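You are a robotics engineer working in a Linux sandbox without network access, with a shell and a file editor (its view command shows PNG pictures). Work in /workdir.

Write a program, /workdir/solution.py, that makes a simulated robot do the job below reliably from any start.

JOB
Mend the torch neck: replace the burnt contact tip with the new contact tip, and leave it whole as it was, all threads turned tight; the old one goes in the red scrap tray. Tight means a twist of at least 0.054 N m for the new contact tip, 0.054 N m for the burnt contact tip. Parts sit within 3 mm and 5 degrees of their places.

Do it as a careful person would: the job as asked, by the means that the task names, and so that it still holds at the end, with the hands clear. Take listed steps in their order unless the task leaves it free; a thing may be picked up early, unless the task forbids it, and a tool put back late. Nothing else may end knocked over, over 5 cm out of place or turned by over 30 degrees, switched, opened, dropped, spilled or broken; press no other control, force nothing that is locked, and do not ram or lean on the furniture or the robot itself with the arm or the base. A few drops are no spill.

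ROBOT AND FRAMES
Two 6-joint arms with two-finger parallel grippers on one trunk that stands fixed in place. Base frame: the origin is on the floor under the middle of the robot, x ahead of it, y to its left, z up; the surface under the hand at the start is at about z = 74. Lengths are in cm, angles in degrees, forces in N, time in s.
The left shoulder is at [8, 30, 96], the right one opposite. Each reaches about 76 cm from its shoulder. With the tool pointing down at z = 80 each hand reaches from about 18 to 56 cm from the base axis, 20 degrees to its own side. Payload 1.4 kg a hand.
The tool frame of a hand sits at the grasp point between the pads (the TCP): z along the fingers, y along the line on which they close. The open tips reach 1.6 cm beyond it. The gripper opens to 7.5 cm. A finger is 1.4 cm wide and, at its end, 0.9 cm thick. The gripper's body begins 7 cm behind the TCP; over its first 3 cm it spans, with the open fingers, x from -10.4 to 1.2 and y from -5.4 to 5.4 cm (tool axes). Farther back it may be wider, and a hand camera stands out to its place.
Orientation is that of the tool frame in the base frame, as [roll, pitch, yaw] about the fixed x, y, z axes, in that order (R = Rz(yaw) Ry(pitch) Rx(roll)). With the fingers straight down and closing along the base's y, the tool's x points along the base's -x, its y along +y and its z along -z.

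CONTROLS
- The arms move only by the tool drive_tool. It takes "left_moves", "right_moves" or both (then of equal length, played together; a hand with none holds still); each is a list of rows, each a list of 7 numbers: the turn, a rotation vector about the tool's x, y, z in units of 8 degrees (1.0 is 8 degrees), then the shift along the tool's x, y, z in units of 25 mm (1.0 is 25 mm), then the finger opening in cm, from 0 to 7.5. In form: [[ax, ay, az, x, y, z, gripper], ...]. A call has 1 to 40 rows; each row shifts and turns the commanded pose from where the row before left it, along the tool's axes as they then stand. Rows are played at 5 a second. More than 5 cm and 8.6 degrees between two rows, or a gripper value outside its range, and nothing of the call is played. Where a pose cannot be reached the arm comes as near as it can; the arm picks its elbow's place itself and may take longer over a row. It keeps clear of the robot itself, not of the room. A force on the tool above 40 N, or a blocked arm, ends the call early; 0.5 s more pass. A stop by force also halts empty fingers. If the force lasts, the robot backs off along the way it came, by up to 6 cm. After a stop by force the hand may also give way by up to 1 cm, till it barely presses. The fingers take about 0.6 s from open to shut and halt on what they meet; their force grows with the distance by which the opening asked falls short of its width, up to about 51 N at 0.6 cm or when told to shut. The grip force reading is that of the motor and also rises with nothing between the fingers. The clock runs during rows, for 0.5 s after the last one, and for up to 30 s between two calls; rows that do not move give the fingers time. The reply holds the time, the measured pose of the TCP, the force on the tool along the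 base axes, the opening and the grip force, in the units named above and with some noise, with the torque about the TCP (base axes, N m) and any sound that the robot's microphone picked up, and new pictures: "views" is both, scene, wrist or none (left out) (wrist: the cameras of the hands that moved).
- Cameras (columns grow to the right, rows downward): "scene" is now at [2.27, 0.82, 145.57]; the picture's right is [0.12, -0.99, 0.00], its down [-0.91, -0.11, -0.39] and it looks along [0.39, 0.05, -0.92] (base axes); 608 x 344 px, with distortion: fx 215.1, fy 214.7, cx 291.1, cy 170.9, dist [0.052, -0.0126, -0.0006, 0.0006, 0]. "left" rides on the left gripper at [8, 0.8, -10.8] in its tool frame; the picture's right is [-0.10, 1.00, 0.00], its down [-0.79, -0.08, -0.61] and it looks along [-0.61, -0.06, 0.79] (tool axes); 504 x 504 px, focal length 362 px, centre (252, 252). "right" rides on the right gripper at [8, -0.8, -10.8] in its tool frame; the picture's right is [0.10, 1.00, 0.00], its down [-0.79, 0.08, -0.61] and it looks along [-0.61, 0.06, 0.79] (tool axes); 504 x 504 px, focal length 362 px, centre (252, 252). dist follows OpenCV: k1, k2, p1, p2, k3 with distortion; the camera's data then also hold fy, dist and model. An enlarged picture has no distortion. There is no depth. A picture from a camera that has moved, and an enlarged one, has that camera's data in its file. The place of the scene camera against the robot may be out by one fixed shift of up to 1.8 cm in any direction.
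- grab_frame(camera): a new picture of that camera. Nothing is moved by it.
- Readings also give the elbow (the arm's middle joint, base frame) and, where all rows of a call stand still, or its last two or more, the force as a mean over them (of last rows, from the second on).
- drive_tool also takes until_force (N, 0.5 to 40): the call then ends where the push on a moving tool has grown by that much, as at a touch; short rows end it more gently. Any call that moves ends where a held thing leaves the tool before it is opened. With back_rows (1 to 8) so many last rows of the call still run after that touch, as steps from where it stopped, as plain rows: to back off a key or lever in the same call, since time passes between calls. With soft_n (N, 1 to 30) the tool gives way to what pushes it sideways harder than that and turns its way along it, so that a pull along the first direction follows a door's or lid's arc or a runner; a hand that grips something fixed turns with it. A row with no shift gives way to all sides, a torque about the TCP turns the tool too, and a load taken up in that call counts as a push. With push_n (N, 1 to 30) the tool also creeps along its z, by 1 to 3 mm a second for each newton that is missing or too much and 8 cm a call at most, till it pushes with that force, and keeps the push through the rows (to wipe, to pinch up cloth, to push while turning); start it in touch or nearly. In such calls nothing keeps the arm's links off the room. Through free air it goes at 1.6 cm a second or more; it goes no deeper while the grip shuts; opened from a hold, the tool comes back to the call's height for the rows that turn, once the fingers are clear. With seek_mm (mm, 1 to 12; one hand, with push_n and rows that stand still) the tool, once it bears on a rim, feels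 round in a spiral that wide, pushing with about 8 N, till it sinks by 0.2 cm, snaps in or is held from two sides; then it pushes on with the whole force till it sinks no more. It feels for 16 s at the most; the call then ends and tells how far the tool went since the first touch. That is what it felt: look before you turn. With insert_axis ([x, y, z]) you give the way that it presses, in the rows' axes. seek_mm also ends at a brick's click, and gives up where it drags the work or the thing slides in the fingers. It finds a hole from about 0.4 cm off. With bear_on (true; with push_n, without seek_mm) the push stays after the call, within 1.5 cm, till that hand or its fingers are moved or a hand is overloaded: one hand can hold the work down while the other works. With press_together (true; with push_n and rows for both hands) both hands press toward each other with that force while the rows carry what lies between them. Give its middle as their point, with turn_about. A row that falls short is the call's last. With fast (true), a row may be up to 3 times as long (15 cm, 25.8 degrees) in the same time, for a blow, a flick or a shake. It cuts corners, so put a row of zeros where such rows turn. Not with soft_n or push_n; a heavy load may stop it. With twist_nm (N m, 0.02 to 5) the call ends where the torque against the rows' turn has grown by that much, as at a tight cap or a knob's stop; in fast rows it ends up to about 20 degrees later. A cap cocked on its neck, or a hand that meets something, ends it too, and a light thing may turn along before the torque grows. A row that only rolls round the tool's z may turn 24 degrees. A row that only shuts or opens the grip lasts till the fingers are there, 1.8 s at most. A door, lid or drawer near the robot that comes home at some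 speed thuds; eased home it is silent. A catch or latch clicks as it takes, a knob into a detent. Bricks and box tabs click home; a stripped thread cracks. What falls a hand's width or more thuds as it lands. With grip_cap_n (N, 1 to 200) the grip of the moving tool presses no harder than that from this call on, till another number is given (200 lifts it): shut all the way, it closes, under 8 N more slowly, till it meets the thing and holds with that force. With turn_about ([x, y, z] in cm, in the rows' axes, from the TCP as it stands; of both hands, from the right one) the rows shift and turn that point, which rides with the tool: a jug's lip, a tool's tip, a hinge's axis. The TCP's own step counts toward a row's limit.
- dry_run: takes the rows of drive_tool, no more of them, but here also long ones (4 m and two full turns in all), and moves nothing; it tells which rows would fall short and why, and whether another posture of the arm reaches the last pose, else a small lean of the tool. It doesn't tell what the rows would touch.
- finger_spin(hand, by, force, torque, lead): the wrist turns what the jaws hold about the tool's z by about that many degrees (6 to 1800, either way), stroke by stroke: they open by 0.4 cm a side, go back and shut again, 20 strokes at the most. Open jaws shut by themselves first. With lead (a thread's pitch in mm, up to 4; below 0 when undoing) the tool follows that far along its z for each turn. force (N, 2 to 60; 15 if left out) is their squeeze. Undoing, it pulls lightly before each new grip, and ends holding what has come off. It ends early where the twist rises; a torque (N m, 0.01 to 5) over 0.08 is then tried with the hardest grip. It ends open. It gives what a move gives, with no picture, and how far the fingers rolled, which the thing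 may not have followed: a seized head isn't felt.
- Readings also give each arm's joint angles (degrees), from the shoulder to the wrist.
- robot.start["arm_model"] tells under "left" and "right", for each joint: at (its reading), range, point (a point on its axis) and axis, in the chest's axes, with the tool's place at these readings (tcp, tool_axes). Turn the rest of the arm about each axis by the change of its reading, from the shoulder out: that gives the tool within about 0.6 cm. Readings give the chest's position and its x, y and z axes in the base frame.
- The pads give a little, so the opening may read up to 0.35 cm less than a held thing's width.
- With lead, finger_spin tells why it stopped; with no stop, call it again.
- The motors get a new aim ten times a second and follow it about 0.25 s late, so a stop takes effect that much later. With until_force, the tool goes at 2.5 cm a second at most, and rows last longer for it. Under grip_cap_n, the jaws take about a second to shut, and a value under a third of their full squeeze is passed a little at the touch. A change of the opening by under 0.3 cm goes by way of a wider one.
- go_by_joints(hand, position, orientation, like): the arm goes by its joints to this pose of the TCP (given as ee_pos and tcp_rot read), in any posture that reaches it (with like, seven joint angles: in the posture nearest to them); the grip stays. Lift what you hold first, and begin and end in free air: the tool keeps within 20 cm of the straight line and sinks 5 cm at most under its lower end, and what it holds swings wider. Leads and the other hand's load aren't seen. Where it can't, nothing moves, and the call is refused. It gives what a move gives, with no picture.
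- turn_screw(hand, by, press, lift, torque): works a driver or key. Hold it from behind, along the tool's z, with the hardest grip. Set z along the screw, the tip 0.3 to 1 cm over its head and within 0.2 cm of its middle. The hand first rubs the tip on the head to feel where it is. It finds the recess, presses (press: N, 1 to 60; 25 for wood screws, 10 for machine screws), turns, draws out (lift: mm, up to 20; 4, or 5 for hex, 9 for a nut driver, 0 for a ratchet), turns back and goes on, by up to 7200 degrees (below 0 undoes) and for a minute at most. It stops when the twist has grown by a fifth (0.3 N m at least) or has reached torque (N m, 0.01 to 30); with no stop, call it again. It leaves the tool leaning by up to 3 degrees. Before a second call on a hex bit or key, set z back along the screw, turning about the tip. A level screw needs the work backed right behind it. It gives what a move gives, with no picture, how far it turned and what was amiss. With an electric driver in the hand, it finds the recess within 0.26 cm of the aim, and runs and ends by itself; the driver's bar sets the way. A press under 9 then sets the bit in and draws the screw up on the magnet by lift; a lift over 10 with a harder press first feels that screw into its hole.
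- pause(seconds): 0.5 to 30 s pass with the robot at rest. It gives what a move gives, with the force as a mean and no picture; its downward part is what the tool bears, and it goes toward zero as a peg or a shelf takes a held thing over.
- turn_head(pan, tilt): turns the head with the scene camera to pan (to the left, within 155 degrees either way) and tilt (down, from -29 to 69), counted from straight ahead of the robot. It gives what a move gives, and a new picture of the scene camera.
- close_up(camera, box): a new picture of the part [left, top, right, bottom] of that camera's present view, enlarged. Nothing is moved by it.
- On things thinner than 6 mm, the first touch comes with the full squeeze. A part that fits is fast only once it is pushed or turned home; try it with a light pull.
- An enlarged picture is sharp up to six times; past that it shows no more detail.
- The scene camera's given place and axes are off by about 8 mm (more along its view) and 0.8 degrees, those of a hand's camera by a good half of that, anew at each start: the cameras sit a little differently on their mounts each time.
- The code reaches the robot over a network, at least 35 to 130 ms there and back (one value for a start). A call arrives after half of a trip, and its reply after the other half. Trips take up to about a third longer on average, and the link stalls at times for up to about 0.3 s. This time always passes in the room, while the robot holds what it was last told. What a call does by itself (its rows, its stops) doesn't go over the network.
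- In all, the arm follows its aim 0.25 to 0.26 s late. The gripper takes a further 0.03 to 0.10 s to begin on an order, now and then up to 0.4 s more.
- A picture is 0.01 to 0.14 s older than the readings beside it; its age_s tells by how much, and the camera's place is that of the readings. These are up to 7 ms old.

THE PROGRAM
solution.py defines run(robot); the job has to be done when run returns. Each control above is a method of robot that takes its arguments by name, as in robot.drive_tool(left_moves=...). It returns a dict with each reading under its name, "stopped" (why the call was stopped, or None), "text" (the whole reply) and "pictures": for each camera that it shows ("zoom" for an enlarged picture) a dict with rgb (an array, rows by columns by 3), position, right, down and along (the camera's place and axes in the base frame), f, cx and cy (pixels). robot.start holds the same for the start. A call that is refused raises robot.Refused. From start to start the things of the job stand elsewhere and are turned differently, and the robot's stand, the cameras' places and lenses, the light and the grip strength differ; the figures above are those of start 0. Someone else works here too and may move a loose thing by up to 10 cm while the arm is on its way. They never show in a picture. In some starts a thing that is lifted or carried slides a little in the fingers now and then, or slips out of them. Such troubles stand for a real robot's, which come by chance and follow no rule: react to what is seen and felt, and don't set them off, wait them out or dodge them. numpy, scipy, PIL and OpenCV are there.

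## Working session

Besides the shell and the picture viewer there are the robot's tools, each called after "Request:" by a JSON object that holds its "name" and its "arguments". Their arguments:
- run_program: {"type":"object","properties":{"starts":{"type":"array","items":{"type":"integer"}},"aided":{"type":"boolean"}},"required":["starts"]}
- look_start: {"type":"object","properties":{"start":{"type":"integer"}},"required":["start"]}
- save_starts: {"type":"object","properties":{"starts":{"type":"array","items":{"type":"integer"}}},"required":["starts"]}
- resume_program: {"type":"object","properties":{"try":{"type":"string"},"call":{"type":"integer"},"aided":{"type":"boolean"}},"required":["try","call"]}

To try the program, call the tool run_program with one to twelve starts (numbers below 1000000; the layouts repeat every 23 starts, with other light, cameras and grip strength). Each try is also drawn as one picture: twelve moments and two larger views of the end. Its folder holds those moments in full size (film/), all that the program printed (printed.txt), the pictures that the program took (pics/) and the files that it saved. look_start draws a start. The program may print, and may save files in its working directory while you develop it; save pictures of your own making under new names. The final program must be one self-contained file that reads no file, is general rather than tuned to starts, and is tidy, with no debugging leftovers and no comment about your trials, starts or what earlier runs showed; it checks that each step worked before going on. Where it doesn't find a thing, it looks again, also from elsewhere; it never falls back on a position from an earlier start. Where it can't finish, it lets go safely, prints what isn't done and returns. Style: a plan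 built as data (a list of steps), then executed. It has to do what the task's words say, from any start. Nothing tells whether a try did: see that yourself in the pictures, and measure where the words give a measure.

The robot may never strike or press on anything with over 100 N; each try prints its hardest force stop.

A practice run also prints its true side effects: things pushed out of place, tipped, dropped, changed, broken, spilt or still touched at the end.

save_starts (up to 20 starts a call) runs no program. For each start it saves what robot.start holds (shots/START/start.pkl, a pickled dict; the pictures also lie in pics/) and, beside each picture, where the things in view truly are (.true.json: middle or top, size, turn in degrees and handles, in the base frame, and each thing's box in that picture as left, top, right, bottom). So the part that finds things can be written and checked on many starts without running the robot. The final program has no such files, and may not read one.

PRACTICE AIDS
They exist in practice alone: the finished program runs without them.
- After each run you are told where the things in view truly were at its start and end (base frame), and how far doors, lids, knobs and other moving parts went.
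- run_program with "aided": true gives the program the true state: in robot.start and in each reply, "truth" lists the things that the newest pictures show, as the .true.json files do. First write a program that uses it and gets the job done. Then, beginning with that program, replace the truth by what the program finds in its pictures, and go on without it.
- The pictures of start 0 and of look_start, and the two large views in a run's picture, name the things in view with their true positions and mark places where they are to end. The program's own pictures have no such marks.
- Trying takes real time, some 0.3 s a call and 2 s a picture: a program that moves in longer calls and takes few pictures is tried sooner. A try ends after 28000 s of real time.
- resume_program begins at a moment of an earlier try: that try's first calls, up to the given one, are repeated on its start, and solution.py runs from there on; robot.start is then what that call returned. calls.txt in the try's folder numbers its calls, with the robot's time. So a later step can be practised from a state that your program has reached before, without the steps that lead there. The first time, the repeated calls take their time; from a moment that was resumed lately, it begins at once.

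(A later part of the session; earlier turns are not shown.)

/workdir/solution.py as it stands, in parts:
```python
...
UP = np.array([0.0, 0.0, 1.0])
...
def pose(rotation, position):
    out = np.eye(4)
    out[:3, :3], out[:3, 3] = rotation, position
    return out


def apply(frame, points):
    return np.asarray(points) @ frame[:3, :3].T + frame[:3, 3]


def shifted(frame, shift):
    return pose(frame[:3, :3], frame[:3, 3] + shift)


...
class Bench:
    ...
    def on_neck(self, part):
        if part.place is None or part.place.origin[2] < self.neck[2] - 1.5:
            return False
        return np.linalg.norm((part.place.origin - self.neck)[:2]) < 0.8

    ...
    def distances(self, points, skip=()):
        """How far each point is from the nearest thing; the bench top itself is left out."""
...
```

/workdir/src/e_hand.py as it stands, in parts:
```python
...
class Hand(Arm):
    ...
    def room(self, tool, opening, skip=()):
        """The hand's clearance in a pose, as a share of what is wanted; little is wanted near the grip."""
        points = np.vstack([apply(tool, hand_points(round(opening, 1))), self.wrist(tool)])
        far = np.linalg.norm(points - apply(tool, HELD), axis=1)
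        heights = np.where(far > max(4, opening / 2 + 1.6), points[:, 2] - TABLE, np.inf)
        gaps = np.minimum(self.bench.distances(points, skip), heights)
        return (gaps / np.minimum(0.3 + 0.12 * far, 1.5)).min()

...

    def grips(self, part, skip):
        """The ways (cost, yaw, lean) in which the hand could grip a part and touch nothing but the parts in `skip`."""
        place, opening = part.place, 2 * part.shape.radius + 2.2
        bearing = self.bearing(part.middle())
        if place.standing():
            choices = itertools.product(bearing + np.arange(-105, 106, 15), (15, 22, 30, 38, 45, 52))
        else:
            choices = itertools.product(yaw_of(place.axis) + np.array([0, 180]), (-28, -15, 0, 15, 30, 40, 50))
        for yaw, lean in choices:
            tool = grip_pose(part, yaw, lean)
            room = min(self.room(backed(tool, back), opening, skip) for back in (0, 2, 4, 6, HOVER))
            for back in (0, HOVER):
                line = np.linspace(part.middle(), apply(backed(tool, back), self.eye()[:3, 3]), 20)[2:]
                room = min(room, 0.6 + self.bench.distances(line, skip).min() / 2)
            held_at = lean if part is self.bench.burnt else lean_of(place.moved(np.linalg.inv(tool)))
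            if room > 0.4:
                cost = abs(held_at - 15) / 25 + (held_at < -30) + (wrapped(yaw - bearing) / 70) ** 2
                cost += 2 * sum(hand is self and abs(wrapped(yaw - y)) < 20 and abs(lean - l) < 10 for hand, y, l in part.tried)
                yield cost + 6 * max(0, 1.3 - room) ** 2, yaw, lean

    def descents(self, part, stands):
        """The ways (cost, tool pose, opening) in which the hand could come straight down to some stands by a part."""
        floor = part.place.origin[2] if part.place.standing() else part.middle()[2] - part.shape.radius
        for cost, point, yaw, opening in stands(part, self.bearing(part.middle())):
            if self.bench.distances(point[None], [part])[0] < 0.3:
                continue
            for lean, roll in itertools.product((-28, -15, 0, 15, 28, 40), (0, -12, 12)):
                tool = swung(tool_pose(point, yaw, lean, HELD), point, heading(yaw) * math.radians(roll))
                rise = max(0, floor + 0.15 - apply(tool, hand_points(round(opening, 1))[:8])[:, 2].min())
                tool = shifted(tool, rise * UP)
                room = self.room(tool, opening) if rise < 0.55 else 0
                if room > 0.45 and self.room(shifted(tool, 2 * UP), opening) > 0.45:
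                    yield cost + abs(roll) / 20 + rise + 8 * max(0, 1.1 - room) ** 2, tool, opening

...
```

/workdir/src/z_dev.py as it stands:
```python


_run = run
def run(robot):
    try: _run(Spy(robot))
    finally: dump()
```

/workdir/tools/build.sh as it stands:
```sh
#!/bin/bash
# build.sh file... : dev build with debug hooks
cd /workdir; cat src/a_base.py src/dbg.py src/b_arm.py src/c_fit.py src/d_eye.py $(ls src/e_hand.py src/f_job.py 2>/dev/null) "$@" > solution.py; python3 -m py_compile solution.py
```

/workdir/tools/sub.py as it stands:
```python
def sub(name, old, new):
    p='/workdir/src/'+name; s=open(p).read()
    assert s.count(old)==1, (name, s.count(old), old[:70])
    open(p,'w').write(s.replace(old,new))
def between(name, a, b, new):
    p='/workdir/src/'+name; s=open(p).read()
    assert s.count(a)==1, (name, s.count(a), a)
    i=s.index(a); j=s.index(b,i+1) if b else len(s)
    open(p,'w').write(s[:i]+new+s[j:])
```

```bash
cd /workdir; grep -E "TROUBLE|TRUE red|TRUE new|HOOK|drag|grip |centred|stopped" runs/056_start302/log.txt | cut -c1-220 | head -60
```

```text
#1   TRUE new contact tip [62.4, 7.8, 76.1] tilt 0 yaw -151.0
#1   TRUE red scrap tray [36.6, 4.9, 75.4] tilt 0 yaw -131.0
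#46 t55 grip name=new tip fallback=left yaw=-15 lean=38
#46 t55 grip name=new tip fallback=left yaw=-15 lean=38
#58 t76 centred off=[-0.1   0.03  0.04]
#61   TRUE new contact tip [62.0, 7.9, 77.2] tilt 1 yaw -151.0
#62   TRUE new contact tip [59.7, 9.4, 81.4] tilt 1 yaw -151.0
HOOK fetched after 0
#64   TRUE new contact tip [33.2, 8.2, 88.5] tilt 56 yaw 122.0
#65   TRUE new contact tip [32.7, 9.0, 82.8] tilt 56 yaw 121.0
#67   TRUE new contact tip [32.7, 9.0, 77.9] tilt 56 yaw 121.0
#68   TRUE new contact tip [34.6, 10.9, 74.6] tilt 90 yaw 133.0
HOOK dropped by tray 2 [33.13  6.82 74.  ]
#81 t125 TROUBLE what=there is no way to grip the new tip where it is
#85 t133 STEP name=make room to grip a cramped part
#88 t138 drag name=new tip hand=left middle=[35.53  9.35 74.59] shift=[0.94 6.94 0.  ] opening=6.0 z=[ 0.47 -0.44 -0.77] y=[0.69 0.73 0.  ] axis=[ 0.74  0.67 -0.01]
#92 t147 drag_look by=[-0.07 -0.16  0.  ]
#94 !! drive_tool stopped in row 16 (left hand): the force on the tool passed its limit at 40 N (the readings are from after the stop); the commanded pose is now the measured one ['stops so far: 1, the hardest at 40 N', 
#94 t151 TROUBLE what=the left arm stopped: stopped in row 16 (left hand): the force on the tool passed its limit at 40 N (the readings are from after the stop); the commanded pose is now the measured one
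#105 t169 TROUBLE what=there is no way to grip the new tip where it is
#109 t177 STEP name=make room to grip a cramped part
#112 t182 drag name=new tip hand=right middle=[35.51  9.35 74.59] shift=[-5.53  4.29  0.  ] opening=6.0 z=[ 0.  0. -1.] y=[-0.73 -0.68  0.  ] axis=[ 0.74  0.67 -0.01]
#156 t243 TROUBLE what=something holds up the right hand
#167 t266 TROUBLE what=there is no way to grip the new tip where it is
#171 t276 STEP name=make room to grip a cramped part
#174 t283 drag name=new tip hand=left middle=[35.06  9.56 74.59] shift=[0.5  3.97 0.  ] opening=6.0 z=[ 0.47 -0.44 -0.77] y=[0.69 0.72 0.  ] axis=[ 0.73  0.68 -0.02]
#179 t298 drag_look by=[ 0.43 -0.3   0.  ]
#187   TRUE new contact tip [35.7, 11.3, 74.6] tilt 90 yaw 137.0
#187 t315 TROUBLE what=the fingers did not close on the new tip
#198 t333 TROUBLE what=there is no way to grip the new tip where it is
#202 t341 STEP name=make room to grip a cramped part
#205 t346 drag name=new tip hand=left middle=[36.49  9.76 74.59] shift=[ 0.69 12.98  0.  ] opening=6.0 z=[ 0.48 -0.43 -0.77] y=[0.67 0.74 0.  ] axis=[0.68 0.73 0.02]
#209 t354 drag_look by=[-0.09 -0.05  0.  ]
#214   TRUE red scrap tray [37.1, 4.5, 75.4] tilt 0 yaw -133.0
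#217   TRUE new contact tip [36.1, 24.0, 75.1] tilt 91 yaw 138.0
#219   TRUE new contact tip [36.0, 24.0, 74.6] tilt 90 yaw 137.0
#225 t390 grip name=new tip fallback=left yaw=58 lean=-15
#237 t405 centred off=[-0.07 -0.01  0.25]
#240   TRUE new contact tip [36.0, 24.0, 76.6] tilt 90 yaw 137.0
#241   TRUE new contact tip [37.0, 24.9, 81.3] tilt 90 yaw 137.0
HOOK fetched after 1
#243   TRUE new contact tip [40.6, -0.6, 82.1] tilt 46 yaw 110.0
#245   TRUE new contact tip [40.7, -0.4, 77.2] tilt 45 yaw 110.0
#246   TRUE new contact tip [41.4, 0.3, 74.6] tilt 90 yaw 135.0
HOOK dropped by tray 3 [41.27 -2.23 74.  ]
#264 t472 TROUBLE what=there is no way to grip the new tip where it is
#268 t482 STEP name=make room to grip a cramped part
#276 t510 drag name=new tip hand=left middle=[41.83 -1.36 74.59] shift=[-9.32 -9.06  0.  ] opening=0 z=[ 0.18  0.1  -0.98] y=[0.85 0.49 0.21] axis=[ 0.72  0.7  -0.03]
#280 t526 drag_look by=[-0.1  0.1  0. ]
#284   TRUE new contact tip [32.9, -5.7, 74.6] tilt 90 yaw 98.0
#287   TRUE new contact tip [32.6, -5.7, 74.6] tilt 90 yaw 104.0
#292 t559 grip name=new tip fallback=left yaw=-114 lean=0
#304 t575 centred off=[-0.05 -0.15 -0.03]
#307   TRUE new contact tip [32.5, -5.5, 76.2] tilt 90 yaw 103.0
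#308   TRUE new contact tip [32.4, -5.8, 81.2] tilt 90 yaw 104.0
HOOK fetched after 2
#310   TRUE new contact tip [51.7, 27.0, 82.0] tilt 91 yaw -168.0
#311   TRUE new contact tip [51.1, 27.2, 78.0] tilt 90 yaw -168.0
#314   TRUE new contact tip [51.2, 27.9, 75.3] tilt 88 yaw -169.0
#315   TRUE new contact tip [51.2, 27.9, 74.6] tilt 88 yaw -169.0
```

```bash
cd /workdir; python3 - <<'E'
import sys; sys.path.insert(0,'tools')
from sub import sub
sub('e_hand.py', '''    def grips(self, part, skip):
        """The ways (cost, yaw, lean)''', '''    def can_shut(self, part, tool, opening):
        """Whether nothing but a part is between the open fingers in a pose."""
        between = [(x, y, 1.3) for x in (-0.6, 0.6) for y in np.linspace(-opening / 2, opening / 2, 19)]
        return self.bench.on_neck(part) or self.bench.distances(apply(tool, between), [part]).min() > 0

    def grips(self, part, skip):
        """The ways (cost, yaw, lean)''')
sub('e_hand.py', '''            if room > 0.4:
                cost = abs(held_at''', '''            if room > 0.4 and self.can_shut(part, tool, opening):
                cost = abs(held_at''')
sub('e_hand.py', '''                if room > 0.45 and self.room(shifted(tool, 2 * UP), opening) > 0.45:
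''', '''                if room > 0.45 and self.room(shifted(tool, 2 * UP), opening) > 0.45 and self.can_shut(part, tool, opening):
''')
E
bash tools/build.sh src/z_dev.py && (cd tmp; python3 smoke.py | tail -5; python3 mock.py | tail -8); bash tools/build.sh src/z_dev.py src/z_wall.py; tail -1 solution.py; sed -n 1,30p tmp/rj.py
```

```text
undefined set()
attrs {'tolist', 'astype', 'T'}
unused ['state', 'truth'] []
ok
Not done: calibrate the hand on the neck; take the nozzle off; unscrew the burnt tip; put the burnt tip in the scrap tray; start the new tip in its thread; screw the new tip tight; push the nozzle home
41 calls
Trouble: the new tip is not to be seen
Done: the new tip is tight, the nozzle is on, and the burnt tip is in the scrap tray.
151 calls
dragged to [-7.52 -8.04 -9.81]
dragged to [ 2.44 -5.62 -9.16]
moved to [-7.83 -1.66 -9.89]
ATTEMPTS, DROPS, SALT, WHICH = 12, 2, 1, "new"
# rebuild a Job from a log at a call
import sys;sys.path[:0]=['/workdir/tools','/workdir']
from pk import *;from off import *
import solution
from solution import *
def rebuild(run,call):
    n=int(run.split('start')[1]);L=[e for e in load(run) if e['call']<=call]
    J=Job(fake(n%23));B=J.bench
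    ov=[pic(e) for e in L if e['kind']=='overview']
    B.find_neck(ov[0]);B.find_leaflet(ov[-1]);B.find_tray(ov[-1]);J.picture=ov[-1]
    J.dark_at_first=cv2.dilate(sooty(ov[0]),np.ones((3,3),np.uint8))
    last=[e for e in L if e['kind']=='call'][-1]['reply']
    for h in J.hands:
        s=[e for e in L if e['kind']=='sight' and e['side']==h.side]
        if s: h.errors=s[-1]['errors'];h.calibrated=True;h.eye=lambda errors=None,E=s[-1]['eye']:E
        h.read(last)
    s=[e for e in L if e['kind']=='sight'][-1]
    J.hand=[h for h in J.hands if h.side==s['side']][0]
    return J,B,L,Sighting(*s['found']).moved(s['eye'])
```

Request:
{"name": "run_program", "arguments": {"starts": [310,305,300,304], "aided": true}}

```text
start 310: the program ran to its end; ended at 369 s after 183 calls; force stops 0; side effects: none; picture: runs/057_start310/film.png
truly, at the start (base frame, cm): new contact tip middle [29.6, -0.5, 76.1], turned -91.0 degrees; gas nozzle middle [34.9, 7.0, 87.9], turned -90.0 degrees; red scrap tray top [24.4, 26.0, 74.4], turned 90.0 degrees; red scrap tray middle [24.4, 26.0, 75.4], turned -90.0 degrees; leaflet middle [65.6, 14.1, 87.3], turned -92.0 degrees; green plug middle [19.2, 59.7, 74.7], turned 0.0 degrees; black plug middle [23.1, 62.1, 74.7], turned 0.0 degrees
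truly, at the end (base frame, cm): new contact tip middle [38.6, 2.2, 74.6], turned -12.0 degrees; gas nozzle middle [34.9, 7.0, 87.9], turned -90.0 degrees; red scrap tray top [24.4, 26.0, 74.4], turned 90.0 degrees; red scrap tray middle [24.4, 26.0, 75.4], turned -90.0 degrees; yellow plug middle [27.0, 60.5, 74.7], turned 0.0 degrees; blue plug middle [34.8, 60.1, 74.7], turned 0.0 degrees; green plug middle [19.2, 59.7, 74.7], turned 0.0 degrees; red plug middle [30.9, 62.7, 74.7], turned 0.0 degrees; black plug middle [23.1, 62.1, 74.7], turned 0.0 degrees
Trouble: there is no way to grip the new tip where it is
Trouble: the new tip is not where it was
Done: the new tip is tight, the nozzle is on, and the burnt tip is in the scrap tray.

start 305: the program ran to its end; ended at 480 s after 240 calls; force stops 0; side effects: none; picture: runs/057_start305/film.png
truly, at the start (base frame, cm): new contact tip middle [49.4, -21.4, 76.1], turned 2.0 degrees; gas nozzle middle [44.9, -13.0, 87.9], turned -90.0 degrees; red scrap tray top [34.4, 6.0, 74.4], turned 90.0 degrees; yellow plug middle [37.0, 40.5, 74.7], turned 0.0 degrees; blue plug middle [44.8, 40.1, 74.7], turned 0.0 degrees; red plug middle [40.9, 42.7, 74.7], turned 0.0 degrees; black plug middle [33.1, 42.1, 74.7], turned 0.0 degrees; green plug middle [29.2, 39.7, 74.7], turned 0.0 degrees; red scrap tray middle [34.4, 6.0, 75.4], turned -90.0 degrees; leaflet middle [74.3, -3.8, 87.3], turned -74.0 degrees
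truly, at the end (base frame, cm): new contact tip middle [39.1, -19.3, 74.6], turned 18.0 degrees; gas nozzle middle [44.9, -13.0, 87.9], turned -90.0 degrees; red scrap tray top [34.8, 6.2, 74.4], turned 92.0 degrees; green plug middle [29.2, 39.7, 74.7], turned 0.0 degrees; black plug middle [33.1, 42.1, 74.7], turned 0.0 degrees; yellow plug middle [37.0, 40.5, 74.7], turned 0.0 degrees; red plug middle [40.9, 42.7, 74.7], turned 0.0 degrees; blue plug middle [44.8, 40.1, 74.7], turned 0.0 degrees; red scrap tray middle [34.8, 6.2, 75.4], turned -88.0 degrees
Trouble: there is no way to grip the new tip where it is
Trouble: there is no way to grip the new tip where it is
Done: the new tip is tight, the nozzle is on, and the burnt tip is in the scrap tray.

start 300: the program ran to its end; ended at 856 s after 398 calls; force stops 0; side effects: none; picture: runs/057_start300/film.png
truly, at the start (base frame, cm): new contact tip middle [47.4, -21.2, 76.1], turned -42.0 degrees; gas nozzle middle [44.9, -3.0, 87.9], turned -90.0 degrees; red scrap tray top [34.4, 16.0, 74.4], turned 90.0 degrees; red scrap tray middle [34.4, 16.0, 75.4], turned -90.0 degrees; yellow plug middle [37.0, 50.5, 74.7], turned 0.0 degrees; blue plug middle [44.8, 50.1, 74.7], turned 0.0 degrees; green plug middle [29.2, 49.7, 74.7], turned 0.0 degrees; red plug middle [40.9, 52.7, 74.7], turned 0.0 degrees; black plug middle [33.1, 52.1, 74.7], turned 0.0 degrees; leaflet middle [63.6, -4.1, 87.3], turned -89.0 degrees
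truly, at the end (base frame, cm): new contact tip middle [39.8, 10.7, 74.6], turned -169.0 degrees; gas nozzle middle [44.9, -2.8, 87.9], turned -90.0 degrees; red scrap tray top [34.3, 16.4, 74.4], turned 91.0 degrees; green plug middle [29.2, 49.7, 74.7], turned 0.0 degrees; black plug middle [33.1, 52.1, 74.7], turned 0.0 degrees; yellow plug middle [37.0, 50.5, 74.7], turned 0.0 degrees; red plug middle [40.9, 52.7, 74.7], turned 0.0 degrees; blue plug middle [44.8, 50.1, 74.7], turned 0.0 degrees; red scrap tray middle [34.3, 16.4, 75.4], turned -89.0 degrees
Trouble: there is no way to grip the new tip where it is
Trouble: there is no way to grip the new tip where it is
Trouble: there is no way to grip the new tip where it is
Trouble: there is no way to grip the new tip where it is
Trouble: there is no way to grip the new tip where it is
Trouble: there is no way to grip the new tip where it is
Trouble: there is no way to grip the new tip where it is
Trouble: there is no way to grip the new tip where it is
Trouble: there is no way to grip the new tip where it is
Trouble: there is no way to grip the new tip where it is
Not done: drop

start 304: the program ran to its end; ended at 570 s after 287 calls; force stops 0; side effects: none; picture: runs/057_start304/film.png
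truly, at the start (base frame, cm): new contact tip middle [29.3, -9.8, 76.1], turned 148.0 degrees; gas nozzle middle [44.9, -3.0, 87.9], turned -90.0 degrees; red scrap tray top [34.4, 16.0, 74.4], turned 90.0 degrees; red scrap tray middle [34.4, 16.0, 75.4], turned -90.0 degrees; yellow plug middle [37.0, 50.5, 74.7], turned 0.0 degrees; blue plug middle [44.8, 50.1, 74.7], turned 0.0 degrees; green plug middle [29.2, 49.7, 74.7], turned 0.0 degrees; red plug middle [40.9, 52.7, 74.7], turned 0.0 degrees; black plug middle [33.1, 52.1, 74.7], turned 0.0 degrees; leaflet middle [74.5, -5.0, 87.3], turned -79.0 degrees
truly, at the end (base frame, cm): new contact tip middle [48.7, 22.0, 74.6], turned 0.0 degrees; gas nozzle middle [44.9, -3.0, 87.9], turned -90.0 degrees; burnt contact tip middle [44.9, -3.0, 88.9], turned -90.0 degrees; red scrap tray top [34.4, 16.0, 74.4], turned 90.0 degrees; green plug middle [29.2, 49.7, 74.7], turned 0.0 degrees; black plug middle [33.1, 52.1, 74.7], turned 0.0 degrees; yellow plug middle [37.0, 50.5, 74.7], turned 0.0 degrees; red plug middle [40.9, 52.7, 74.7], turned 0.0 degrees; blue plug middle [44.8, 50.1, 74.7], turned 0.0 degrees; red scrap tray middle [34.4, 16.0, 75.4], turned -90.0 degrees
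Trouble: there is no way to grip the new tip where it is
Trouble: the new tip is not where it was
Trouble: there is no way to grip the new tip where it is
Trouble: there is no way to grip the new tip where it is
Trouble: the left arm stopped: stopped in row 8 (left hand): the held thing left the tool; the commanded pose is now the measured one
Done: the new tip is tight, the nozzle is on, and the burnt tip is in the scrap tray.
```

```bash
cd /workdir; cat tools/final.sh; bash tools/final.sh; wc -l solution.py; md5sum solution.py; grep -nE "note\(|log\(|pickle|open\(|traceback|truth|HOOK|TODO|debug" solution.py; awk 'length>135' solution.py | wc -l; python3 -m pyflakes solution.py 2>&1 | head; head -30 solution.py; rm -rf bak/src_c12; cp -r src bak/src_c12; cp solution.py bak/final_c12.py
```

```text
#!/bin/bash
# final.sh : the finished program, without the notes
cd /workdir; cat src/head.py src/a_base.py src/b_arm.py src/c_fit.py src/d_eye.py src/e_hand.py src/f_job.py | grep -vE '^\s*note\(' | python3 -c "
import sys,re
s=re.sub(r'\n{4,}','\n\n\n',sys.stdin.read()).rstrip()+'\n'
open('solution.py','w').write(s)"; python3 -m py_compile solution.py; grep -n "note(" solution.py; wc solution.py
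  2078  13546 108839 solution.py
2078 solution.py
4cc8e9b45a777fa30a1408c6bc9a6773  solution.py
882:        slope = np.hypot(*np.gradient(np.log(grey + 10)))
0
python3.13: No module named pyflakes
"""Replace the burnt contact tip of a torch neck with the new one.

The job is the list PLAN at the end of this file. Each of its steps has an action and a test of whether it is done;
run() always takes the first step that is not done, so that after a slip or a miss it goes on from where things are.

The head camera finds the things on the bench. The hand camera, once calibrated on the neck, fits models of the
turned parts to its pictures, and the joints are nudged against their friction till the part is where it should be.
Lengths are in cm, angles in degrees unless radians are named, and forces in N.
"""
import collections
import functools
import itertools
import math

import cv2
import numpy as np
from scipy.ndimage import gaussian_filter1d
from scipy.optimize import least_squares
from scipy.spatial.transform import Rotation

UP = np.array([0.0, 0.0, 1.0])
TABLE = 74.0


class Trouble(Exception):
    """A step did not work out."""


# ---------------------------------------------------------------- geometry
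```

Request:
{"name": "run_program", "arguments": {"starts": [312,313,314,315,316,317,318,319,320,321,322,323]}}

```text
start 312: the program ran to its end; ended at 782 s after 388 calls; force stops 0; side effects: none; picture: runs/058_start312/film.png
truly, at the start (base frame, cm): new contact tip middle [34.3, -21.8, 76.1], turned -3.0 degrees; gas nozzle middle [39.9, -8.0, 87.9], turned -90.0 degrees; red scrap tray top [29.4, 11.0, 74.4], turned 90.0 degrees; blue plug middle [39.8, 45.1, 74.7], turned 0.0 degrees; yellow plug middle [32.0, 45.5, 74.7], turned 0.0 degrees; red plug middle [35.9, 47.7, 74.7], turned 0.0 degrees; black plug middle [28.1, 47.1, 74.7], turned 0.0 degrees; green plug middle [24.2, 44.7, 74.7], turned 0.0 degrees; red scrap tray middle [29.4, 11.0, 75.4], turned -90.0 degrees; leaflet middle [73.9, -1.3, 87.3], turned -97.0 degrees
truly, at the end (base frame, cm): new contact tip middle [39.9, -8.0, 88.9], turned 79.0 degrees; gas nozzle middle [39.9, -8.0, 87.9], turned -91.0 degrees; burnt contact tip middle [29.9, 11.8, 76.5], turned -118.0 degrees; red scrap tray top [29.4, 11.0, 74.4], turned 90.0 degrees; yellow plug middle [32.0, 45.5, 74.7], turned 0.0 degrees; green plug middle [24.2, 44.7, 74.7], turned 0.0 degrees; black plug middle [28.1, 47.1, 74.7], turned 0.0 degrees; red plug middle [35.9, 47.7, 74.7], turned 0.0 degrees; blue plug middle [39.8, 45.1, 74.7], turned 0.0 degrees; red scrap tray middle [29.4, 11.0, 75.4], turned -90.0 degrees
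Done: the new tip is tight, the nozzle is on, and the burnt tip is in the scrap tray.

start 313: the program ran to its end; ended at 855 s after 406 calls; force stops 0; side effects: none; picture: runs/058_start313/film.png
truly, at the start (base frame, cm): new contact tip middle [38.1, -5.4, 76.1], turned -173.0 degrees; gas nozzle middle [39.9, 2.0, 87.9], turned -90.0 degrees; red scrap tray top [30.6, 4.4, 74.4], turned -84.0 degrees; blue plug middle [39.8, 55.1, 74.7], turned 0.0 degrees; red scrap tray middle [30.6, 4.4, 75.4], turned 96.0 degrees; leaflet middle [65.9, -5.8, 87.3], turned -92.0 degrees
truly, at the end (base frame, cm): new contact tip middle [39.9, 2.0, 88.9], turned -86.0 degrees; gas nozzle middle [39.9, 2.0, 87.9], turned -90.0 degrees; burnt contact tip middle [30.6, 3.6, 76.5], turned -58.0 degrees; red scrap tray top [30.6, 4.4, 74.4], turned -84.0 degrees; green plug middle [24.2, 54.7, 74.7], turned 0.0 degrees; yellow plug middle [32.0, 55.5, 74.7], turned 0.0 degrees; black plug middle [28.1, 57.1, 74.7], turned 0.0 degrees; blue plug middle [39.8, 55.1, 74.7], turned 0.0 degrees; red plug middle [35.9, 57.7, 74.7], turned 0.0 degrees; red scrap tray middle [30.6, 4.4, 75.4], turned 96.0 degrees
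Done: the new tip is tight, the nozzle is on, and the burnt tip is in the scrap tray.

start 314: the program ran to its end; ended at 797 s after 414 calls; force stops 0; side effects: none; picture: runs/058_start314/film.png
truly, at the start (base frame, cm): new contact tip middle [43.5, -17.8, 76.1], turned -87.0 degrees; gas nozzle middle [44.9, -13.0, 87.9], turned -90.0 degrees; red scrap tray top [34.4, 6.0, 74.4], turned 90.0 degrees; yellow plug middle [37.0, 40.5, 74.7], turned 0.0 degrees; blue plug middle [44.8, 40.1, 74.7], turned 0.0 degrees; red plug middle [40.9, 42.7, 74.7], turned 0.0 degrees; black plug middle [33.1, 42.1, 74.7], turned 0.0 degrees; green plug middle [29.2, 39.7, 74.7], turned 0.0 degrees; red scrap tray middle [34.4, 6.0, 75.4], turned -90.0 degrees; leaflet middle [64.1, -1.1, 87.3], turned -94.0 degrees
truly, at the end (base frame, cm): new contact tip middle [44.9, -13.0, 88.9], turned -49.0 degrees; gas nozzle middle [44.9, -13.0, 87.9], turned -35.0 degrees; red scrap tray top [34.4, 6.0, 74.4], turned 90.0 degrees; green plug middle [29.2, 39.7, 74.7], turned 0.0 degrees; black plug middle [33.1, 42.1, 74.7], turned 0.0 degrees; yellow plug middle [37.0, 40.5, 74.7], turned 0.0 degrees; red plug middle [40.9, 42.7, 74.7], turned 0.0 degrees; blue plug middle [44.8, 40.1, 74.7], turned 0.0 degrees; red scrap tray middle [34.4, 6.0, 75.4], turned -90.0 degrees
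Done: the new tip is tight, the nozzle is on, and the burnt tip is in the scrap tray.

start 315: the program ran to its end; ended at 842 s after 421 calls; force stops 0; side effects: none; picture: runs/058_start315/film.png
truly, at the start (base frame, cm): new contact tip middle [37.4, -17.4, 76.1], turned -164.0 degrees; gas nozzle middle [36.7, -12.7, 87.9], turned -135.0 degrees; red scrap tray top [42.7, 8.2, 74.4], turned 45.0 degrees; leaflet middle [54.5, -41.0, 87.3], turned -129.0 degrees; red scrap tray middle [42.7, 8.2, 75.4], turned -135.0 degrees; green plug middle [62.9, 35.6, 74.7], turned -45.0 degrees; black plug middle [67.3, 34.6, 74.7], turned -45.0 degrees; yellow plug middle [68.9, 30.7, 74.7], turned -45.0 degrees; red plug middle [73.3, 29.5, 74.7], turned -45.0 degrees; blue plug middle [74.2, 24.9, 74.7], turned -45.0 degrees
truly, at the end (base frame, cm): new contact tip middle [36.7, -12.7, 88.9], turned -145.0 degrees; gas nozzle middle [36.6, -12.7, 87.9], turned -135.0 degrees; red scrap tray top [42.7, 8.2, 74.4], turned 45.0 degrees; leaflet middle [54.5, -41.0, 87.3], turned -129.0 degrees; green plug middle [62.9, 35.6, 74.7], turned -45.0 degrees; red scrap tray middle [42.7, 8.2, 75.4], turned -135.0 degrees; black plug middle [67.3, 34.6, 74.7], turned -45.0 degrees
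Done: the new tip is tight, the nozzle is on, and the burnt tip is in the scrap tray.

start 316: the program ran to its end; ended at 844 s after 431 calls; force stops 0; side effects: none; picture: runs/058_start316/film.png
truly, at the start (base frame, cm): new contact tip middle [44.8, 2.1, 76.1], turned 45.0 degrees; gas nozzle middle [39.9, 7.0, 87.9], turned -90.0 degrees; red scrap tray top [29.4, 26.0, 74.4], turned 90.0 degrees; red scrap tray middle [29.4, 26.0, 75.4], turned -90.0 degrees; leaflet middle [63.3, -6.3, 87.3], turned -76.0 degrees; green plug middle [24.2, 59.7, 74.7], turned 0.0 degrees; black plug middle [28.1, 62.1, 74.7], turned 0.0 degrees
truly, at the end (base frame, cm): new contact tip middle [39.9, 7.0, 88.9], turned 94.0 degrees; gas nozzle middle [39.8, 7.0, 87.9], turned 33.0 degrees; burnt contact tip middle [30.7, 26.0, 75.0], turned -96.0 degrees; red scrap tray top [29.4, 26.0, 74.4], turned 90.0 degrees; red scrap tray middle [29.4, 26.0, 75.4], turned -90.0 degrees; green plug middle [24.2, 59.7, 74.7], turned 0.0 degrees; yellow plug middle [32.0, 60.5, 74.7], turned 0.0 degrees; blue plug middle [39.8, 60.1, 74.7], turned 0.0 degrees; red plug middle [35.9, 62.7, 74.7], turned 0.0 degrees
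Trouble: the left arm stopped: stopped in row 12 (left hand): the held thing left the tool; the commanded pose is now the measured one
Done: the new tip is tight, the nozzle is on, and the burnt tip is in the scrap tray.

start 317: the program ran to its end; ended at 1123 s after 594 calls; force stops 0; side effects: none; picture: runs/058_start317/film.png
truly, at the start (base frame, cm): new contact tip middle [43.0, -13.3, 76.1], turned -112.0 degrees; gas nozzle middle [44.9, 2.0, 87.9], turned -90.0 degrees; red scrap tray top [34.4, 21.0, 74.4], turned 90.0 degrees; red scrap tray middle [34.4, 21.0, 75.4], turned -90.0 degrees; blue plug middle [44.8, 55.1, 74.7], turned 0.0 degrees; yellow plug middle [37.0, 55.5, 74.7], turned 0.0 degrees; green plug middle [29.2, 54.7, 74.7], turned 0.0 degrees; red plug middle [40.9, 57.7, 74.7], turned 0.0 degrees; black plug middle [33.1, 57.1, 74.7], turned 0.0 degrees; leaflet middle [68.6, 2.4, 87.3], turned -98.0 degrees
truly, at the end (base frame, cm): new contact tip middle [44.9, 2.0, 88.9], turned -98.0 degrees; gas nozzle middle [44.9, 2.0, 87.9], turned 116.0 degrees; burnt contact tip middle [34.2, 21.0, 76.5], turned -29.0 degrees; red scrap tray top [34.4, 21.0, 74.4], turned 90.0 degrees; green plug middle [29.2, 54.7, 74.7], turned 0.0 degrees; yellow plug middle [37.0, 55.5, 74.7], turned 0.0 degrees; black plug middle [33.1, 57.1, 74.7], turned 0.0 degrees; red scrap tray middle [34.4, 21.0, 75.4], turned -90.0 degrees; red plug middle [40.9, 57.7, 74.7], turned 0.0 degrees; blue plug middle [44.8, 55.1, 74.7], turned 0.0 degrees
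Trouble: the left arm stopped: stopped in row 12 (left hand): the held thing left the tool; the commanded pose is now the measured one
Trouble: the nozzle has to be gripped anew
Trouble: a place is out of the right arm's reach
Trouble: the nozzle has to be gripped anew
Done: the new tip is tight, the nozzle is on, and the burnt tip is in the scrap tray.

start 318: the program ran to its end; ended at 828 s after 425 calls; force stops 0; side effects: none; picture: runs/058_start318/film.png
truly, at the start (base frame, cm): new contact tip middle [45.5, 3.6, 76.1], turned -174.0 degrees; gas nozzle middle [39.9, 7.0, 87.9], turned -90.0 degrees; red scrap tray top [29.4, 26.0, 74.4], turned 90.0 degrees; red scrap tray middle [29.4, 26.0, 75.4], turned -90.0 degrees; leaflet middle [61.8, 7.5, 87.3], turned -82.0 degrees; green plug middle [24.2, 59.7, 74.7], turned 0.0 degrees; black plug middle [28.1, 62.1, 74.7], turned 0.0 degrees
truly, at the end (base frame, cm): new contact tip middle [39.9, 7.0, 88.9], turned -142.0 degrees; gas nozzle middle [39.9, 7.0, 87.9], turned 117.0 degrees; burnt contact tip middle [30.7, 25.2, 75.0], turned 77.0 degrees; red scrap tray top [29.4, 26.0, 74.4], turned 90.0 degrees; red scrap tray middle [29.4, 26.0, 75.4], turned -90.0 degrees; green plug middle [24.2, 59.7, 74.7], turned 0.0 degrees; yellow plug middle [32.0, 60.5, 74.7], turned 0.0 degrees; black plug middle [28.1, 62.1, 74.7], turned 0.0 degrees; blue plug middle [39.8, 60.1, 74.7], turned 0.0 degrees; red plug middle [35.9, 62.7, 74.7], turned 0.0 degrees
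Done: the new tip is tight, the nozzle is on, and the burnt tip is in the scrap tray.

start 319: the program ran to its end; ended at 790 s after 399 calls; force stops 0; side effects: none; picture: runs/058_start319/film.png
truly, at the start (base frame, cm): new contact tip middle [56.1, -24.9, 76.1], turned 20.0 degrees; gas nozzle middle [44.9, -13.0, 87.9], turned -90.0 degrees; red scrap tray top [34.4, 6.0, 74.4], turned 90.0 degrees; yellow plug middle [37.0, 40.5, 74.7], turned 0.0 degrees; blue plug middle [44.8, 40.1, 74.7], turned 0.0 degrees; red plug middle [40.9, 42.7, 74.7], turned 0.0 degrees; black plug middle [33.1, 42.1, 74.7], turned 0.0 degrees; green plug middle [29.2, 39.7, 74.7], turned 0.0 degrees; red scrap tray middle [34.4, 6.0, 75.4], turned -90.0 degrees; leaflet middle [67.1, -0.2, 87.3], turned -100.0 degrees
truly, at the end (base frame, cm): new contact tip middle [44.9, -13.0, 88.9], turned 101.0 degrees; gas nozzle middle [44.9, -13.0, 87.9], turned -89.0 degrees; burnt contact tip middle [34.7, 6.4, 76.5], turned -120.0 degrees; red scrap tray top [34.4, 6.0, 74.4], turned 90.0 degrees; green plug middle [29.2, 39.7, 74.7], turned 0.0 degrees; black plug middle [33.1, 42.1, 74.7], turned 0.0 degrees; yellow plug middle [37.0, 40.5, 74.7], turned 0.0 degrees; red plug middle [40.9, 42.7, 74.7], turned 0.0 degrees; blue plug middle [44.8, 40.1, 74.7], turned 0.0 degrees; red scrap tray middle [34.4, 6.0, 75.4], turned -90.0 degrees
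Done: the new tip is tight, the nozzle is on, and the burnt tip is in the scrap tray.

start 320: the program ran to its end; ended at 832 s after 417 calls; force stops 0; side effects: none; picture: runs/058_start320/film.png
truly, at the start (base frame, cm): new contact tip middle [41.5, -17.8, 76.1], turned 79.0 degrees; gas nozzle middle [43.8, -12.7, 87.9], turned -135.0 degrees; red scrap tray top [49.8, 8.2, 74.4], turned 45.0 degrees; red scrap tray middle [49.8, 8.2, 75.4], turned -135.0 degrees; leaflet middle [73.0, -27.6, 87.3], turned -135.0 degrees; green plug middle [69.9, 35.6, 74.7], turned -45.0 degrees; black plug middle [74.4, 34.6, 74.7], turned -45.0 degrees; yellow plug middle [76.0, 30.7, 74.7], turned -45.0 degrees; red plug middle [80.3, 29.5, 74.7], turned -45.0 degrees; blue plug middle [81.2, 24.9, 74.7], turned -45.0 degrees
truly, at the end (base frame, cm): new contact tip middle [43.8, -12.7, 88.9], turned 137.0 degrees; gas nozzle middle [43.7, -12.8, 87.9], turned -134.0 degrees; burnt contact tip middle [49.4, 7.9, 75.0], turned -50.0 degrees; red scrap tray top [49.8, 8.2, 74.4], turned 45.0 degrees; red scrap tray middle [49.8, 8.2, 75.4], turned -135.0 degrees
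Done: the new tip is tight, the nozzle is on, and the burnt tip is in the scrap tray.

start 321: the program ran to its end; ended at 767 s after 391 calls; force stops 0; side effects: none; picture: runs/058_start321/film.png
truly, at the start (base frame, cm): new contact tip middle [29.3, -5.8, 76.1], turned -14.0 degrees; gas nozzle middle [39.9, -3.0, 87.9], turned -90.0 degrees; red scrap tray top [48.7, -6.0, 74.4], turned 15.0 degrees; blue plug middle [39.8, 50.1, 74.7], turned 0.0 degrees; yellow plug middle [32.0, 50.5, 74.7], turned 0.0 degrees; red plug middle [35.9, 52.7, 74.7], turned 0.0 degrees; black plug middle [28.1, 52.1, 74.7], turned 0.0 degrees; red scrap tray middle [48.7, -6.0, 75.4], turned -165.0 degrees; leaflet middle [72.4, -4.1, 87.3], turned -94.0 degrees
truly, at the end (base frame, cm): new contact tip middle [39.9, -3.0, 88.9], turned 24.0 degrees; gas nozzle middle [39.9, -3.0, 87.9], turned -89.0 degrees; burnt contact tip middle [49.0, -5.7, 76.5], turned -143.0 degrees; red scrap tray top [48.7, -6.0, 74.4], turned 15.0 degrees; yellow plug middle [32.0, 50.5, 74.7], turned 0.0 degrees; green plug middle [24.2, 49.7, 74.7], turned 0.0 degrees; black plug middle [28.1, 52.1, 74.7], turned 0.0 degrees; blue plug middle [39.8, 50.1, 74.7], turned 0.0 degrees; red plug middle [35.9, 52.7, 74.7], turned 0.0 degrees
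Done: the new tip is tight, the nozzle is on, and the burnt tip is in the scrap tray.

start 322: the program ran to its end; ended at 851 s after 431 calls; force stops 0; side effects: none; picture: runs/058_start322/film.png
truly, at the start (base frame, cm): new contact tip middle [52.5, -8.3, 76.1], turned -7.0 degrees; gas nozzle middle [44.9, -8.0, 87.9], turned -90.0 degrees; red scrap tray top [34.4, 11.0, 74.4], turned 90.0 degrees; yellow plug middle [37.0, 45.5, 74.7], turned 0.0 degrees; blue plug middle [44.8, 45.1, 74.7], turned 0.0 degrees; red plug middle [40.9, 47.7, 74.7], turned 0.0 degrees; green plug middle [29.2, 44.7, 74.7], turned 0.0 degrees; black plug middle [33.1, 47.1, 74.7], turned 0.0 degrees; red scrap tray middle [34.4, 11.0, 75.4], turned -90.0 degrees; leaflet middle [66.0, 0.5, 87.3], turned -91.0 degrees
truly, at the end (base frame, cm): new contact tip middle [44.9, -8.0, 88.9], turned 60.0 degrees; gas nozzle middle [44.9, -8.0, 87.9], turned -92.0 degrees; burnt contact tip middle [35.0, 11.5, 76.5], turned -10.0 degrees; red scrap tray top [34.4, 11.0, 74.4], turned 90.0 degrees; green plug middle [29.2, 44.7, 74.7], turned 0.0 degrees; black plug middle [33.1, 47.1, 74.7], turned 0.0 degrees; yellow plug middle [37.0, 45.5, 74.7], turned 0.0 degrees; red plug middle [40.9, 47.7, 74.7], turned 0.0 degrees; blue plug middle [44.8, 45.1, 74.7], turned 0.0 degrees; red scrap tray middle [34.4, 11.0, 75.4], turned -90.0 degrees
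Done: the new tip is tight, the nozzle is on, and the burnt tip is in the scrap tray.

start 323: the program ran to its end; ended at 835 s after 418 calls; force stops 0; side effects: none; picture: runs/058_start323/film.png
truly, at the start (base frame, cm): new contact tip middle [47.4, -21.2, 76.1], turned -42.0 degrees; gas nozzle middle [44.9, -3.0, 87.9], turned -90.0 degrees; red scrap tray top [34.4, 16.0, 74.4], turned 90.0 degrees; red scrap tray middle [34.4, 16.0, 75.4], turned -90.0 degrees; yellow plug middle [37.0, 50.5, 74.7], turned 0.0 degrees; blue plug middle [44.8, 50.1, 74.7], turned 0.0 degrees; green plug middle [29.2, 49.7, 74.7], turned 0.0 degrees; red plug middle [40.9, 52.7, 74.7], turned 0.0 degrees; black plug middle [33.1, 52.1, 74.7], turned 0.0 degrees; leaflet middle [63.6, -4.1, 87.3], turned -89.0 degrees
truly, at the end (base frame, cm): new contact tip middle [44.9, -3.0, 88.9], turned 32.0 degrees; gas nozzle middle [44.9, -3.0, 87.9], turned -154.0 degrees; burnt contact tip middle [35.0, 17.3, 76.5], turned -15.0 degrees; red scrap tray top [34.4, 16.0, 74.4], turned 90.0 degrees; green plug middle [29.2, 49.7, 74.7], turned 0.0 degrees; black plug middle [33.1, 52.1, 74.7], turned 0.0 degrees; yellow plug middle [37.0, 50.5, 74.7], turned 0.0 degrees; red plug middle [40.9, 52.7, 74.7], turned 0.0 degrees; blue plug middle [44.8, 50.1, 74.7], turned 0.0 degrees; red scrap tray middle [34.4, 16.0, 75.4], turned -90.0 degrees
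Done: the new tip is tight, the nozzle is on, and the burnt tip is in the scrap tray.
```

```bash
cd /workdir; cat tools/ends.py; python3 tools/ends.py 058
```

```text
import sys,glob,cv2,numpy as np,os,re
sys.path.insert(0,'/workdir/tools')
out=[]
for d in sorted(glob.glob(f'/workdir/runs/{sys.argv[1]}_start*'),key=lambda d:int(d.split('start')[-1])):
    im=cv2.imread(sorted(glob.glob(d+'/film/*.png'))[-1])
    c=cv2.resize(im[140:290,200:440],None,fx=1.5,fy=1.5,interpolation=cv2.INTER_CUBIC)
    cv2.putText(c,d.split('_')[-1],(3,14),0,0.5,(0,255,255),1);out.append(c)
    if os.path.exists(d+'/log.txt'):
        t=open(d+'/log.txt').read();k=t.rfind('screw the new tip tight')
        print(d.split('/')[-1],'twists',[round(float(x),2) for x in re.findall(r'stroke twist=(\S+)',t[k:])],'heights',[(a[:3],round(float(b),2)) for a,b in re.findall(r'height name=(.*?) height=(\S+)',t[k:])])
while len(out)%4: out.append(np.zeros_like(out[0]))
cv2.imwrite('/workdir/tmp/m.png',np.vstack([np.hstack(out[i:i+4]) for i in range(0,len(out),4)]))
```

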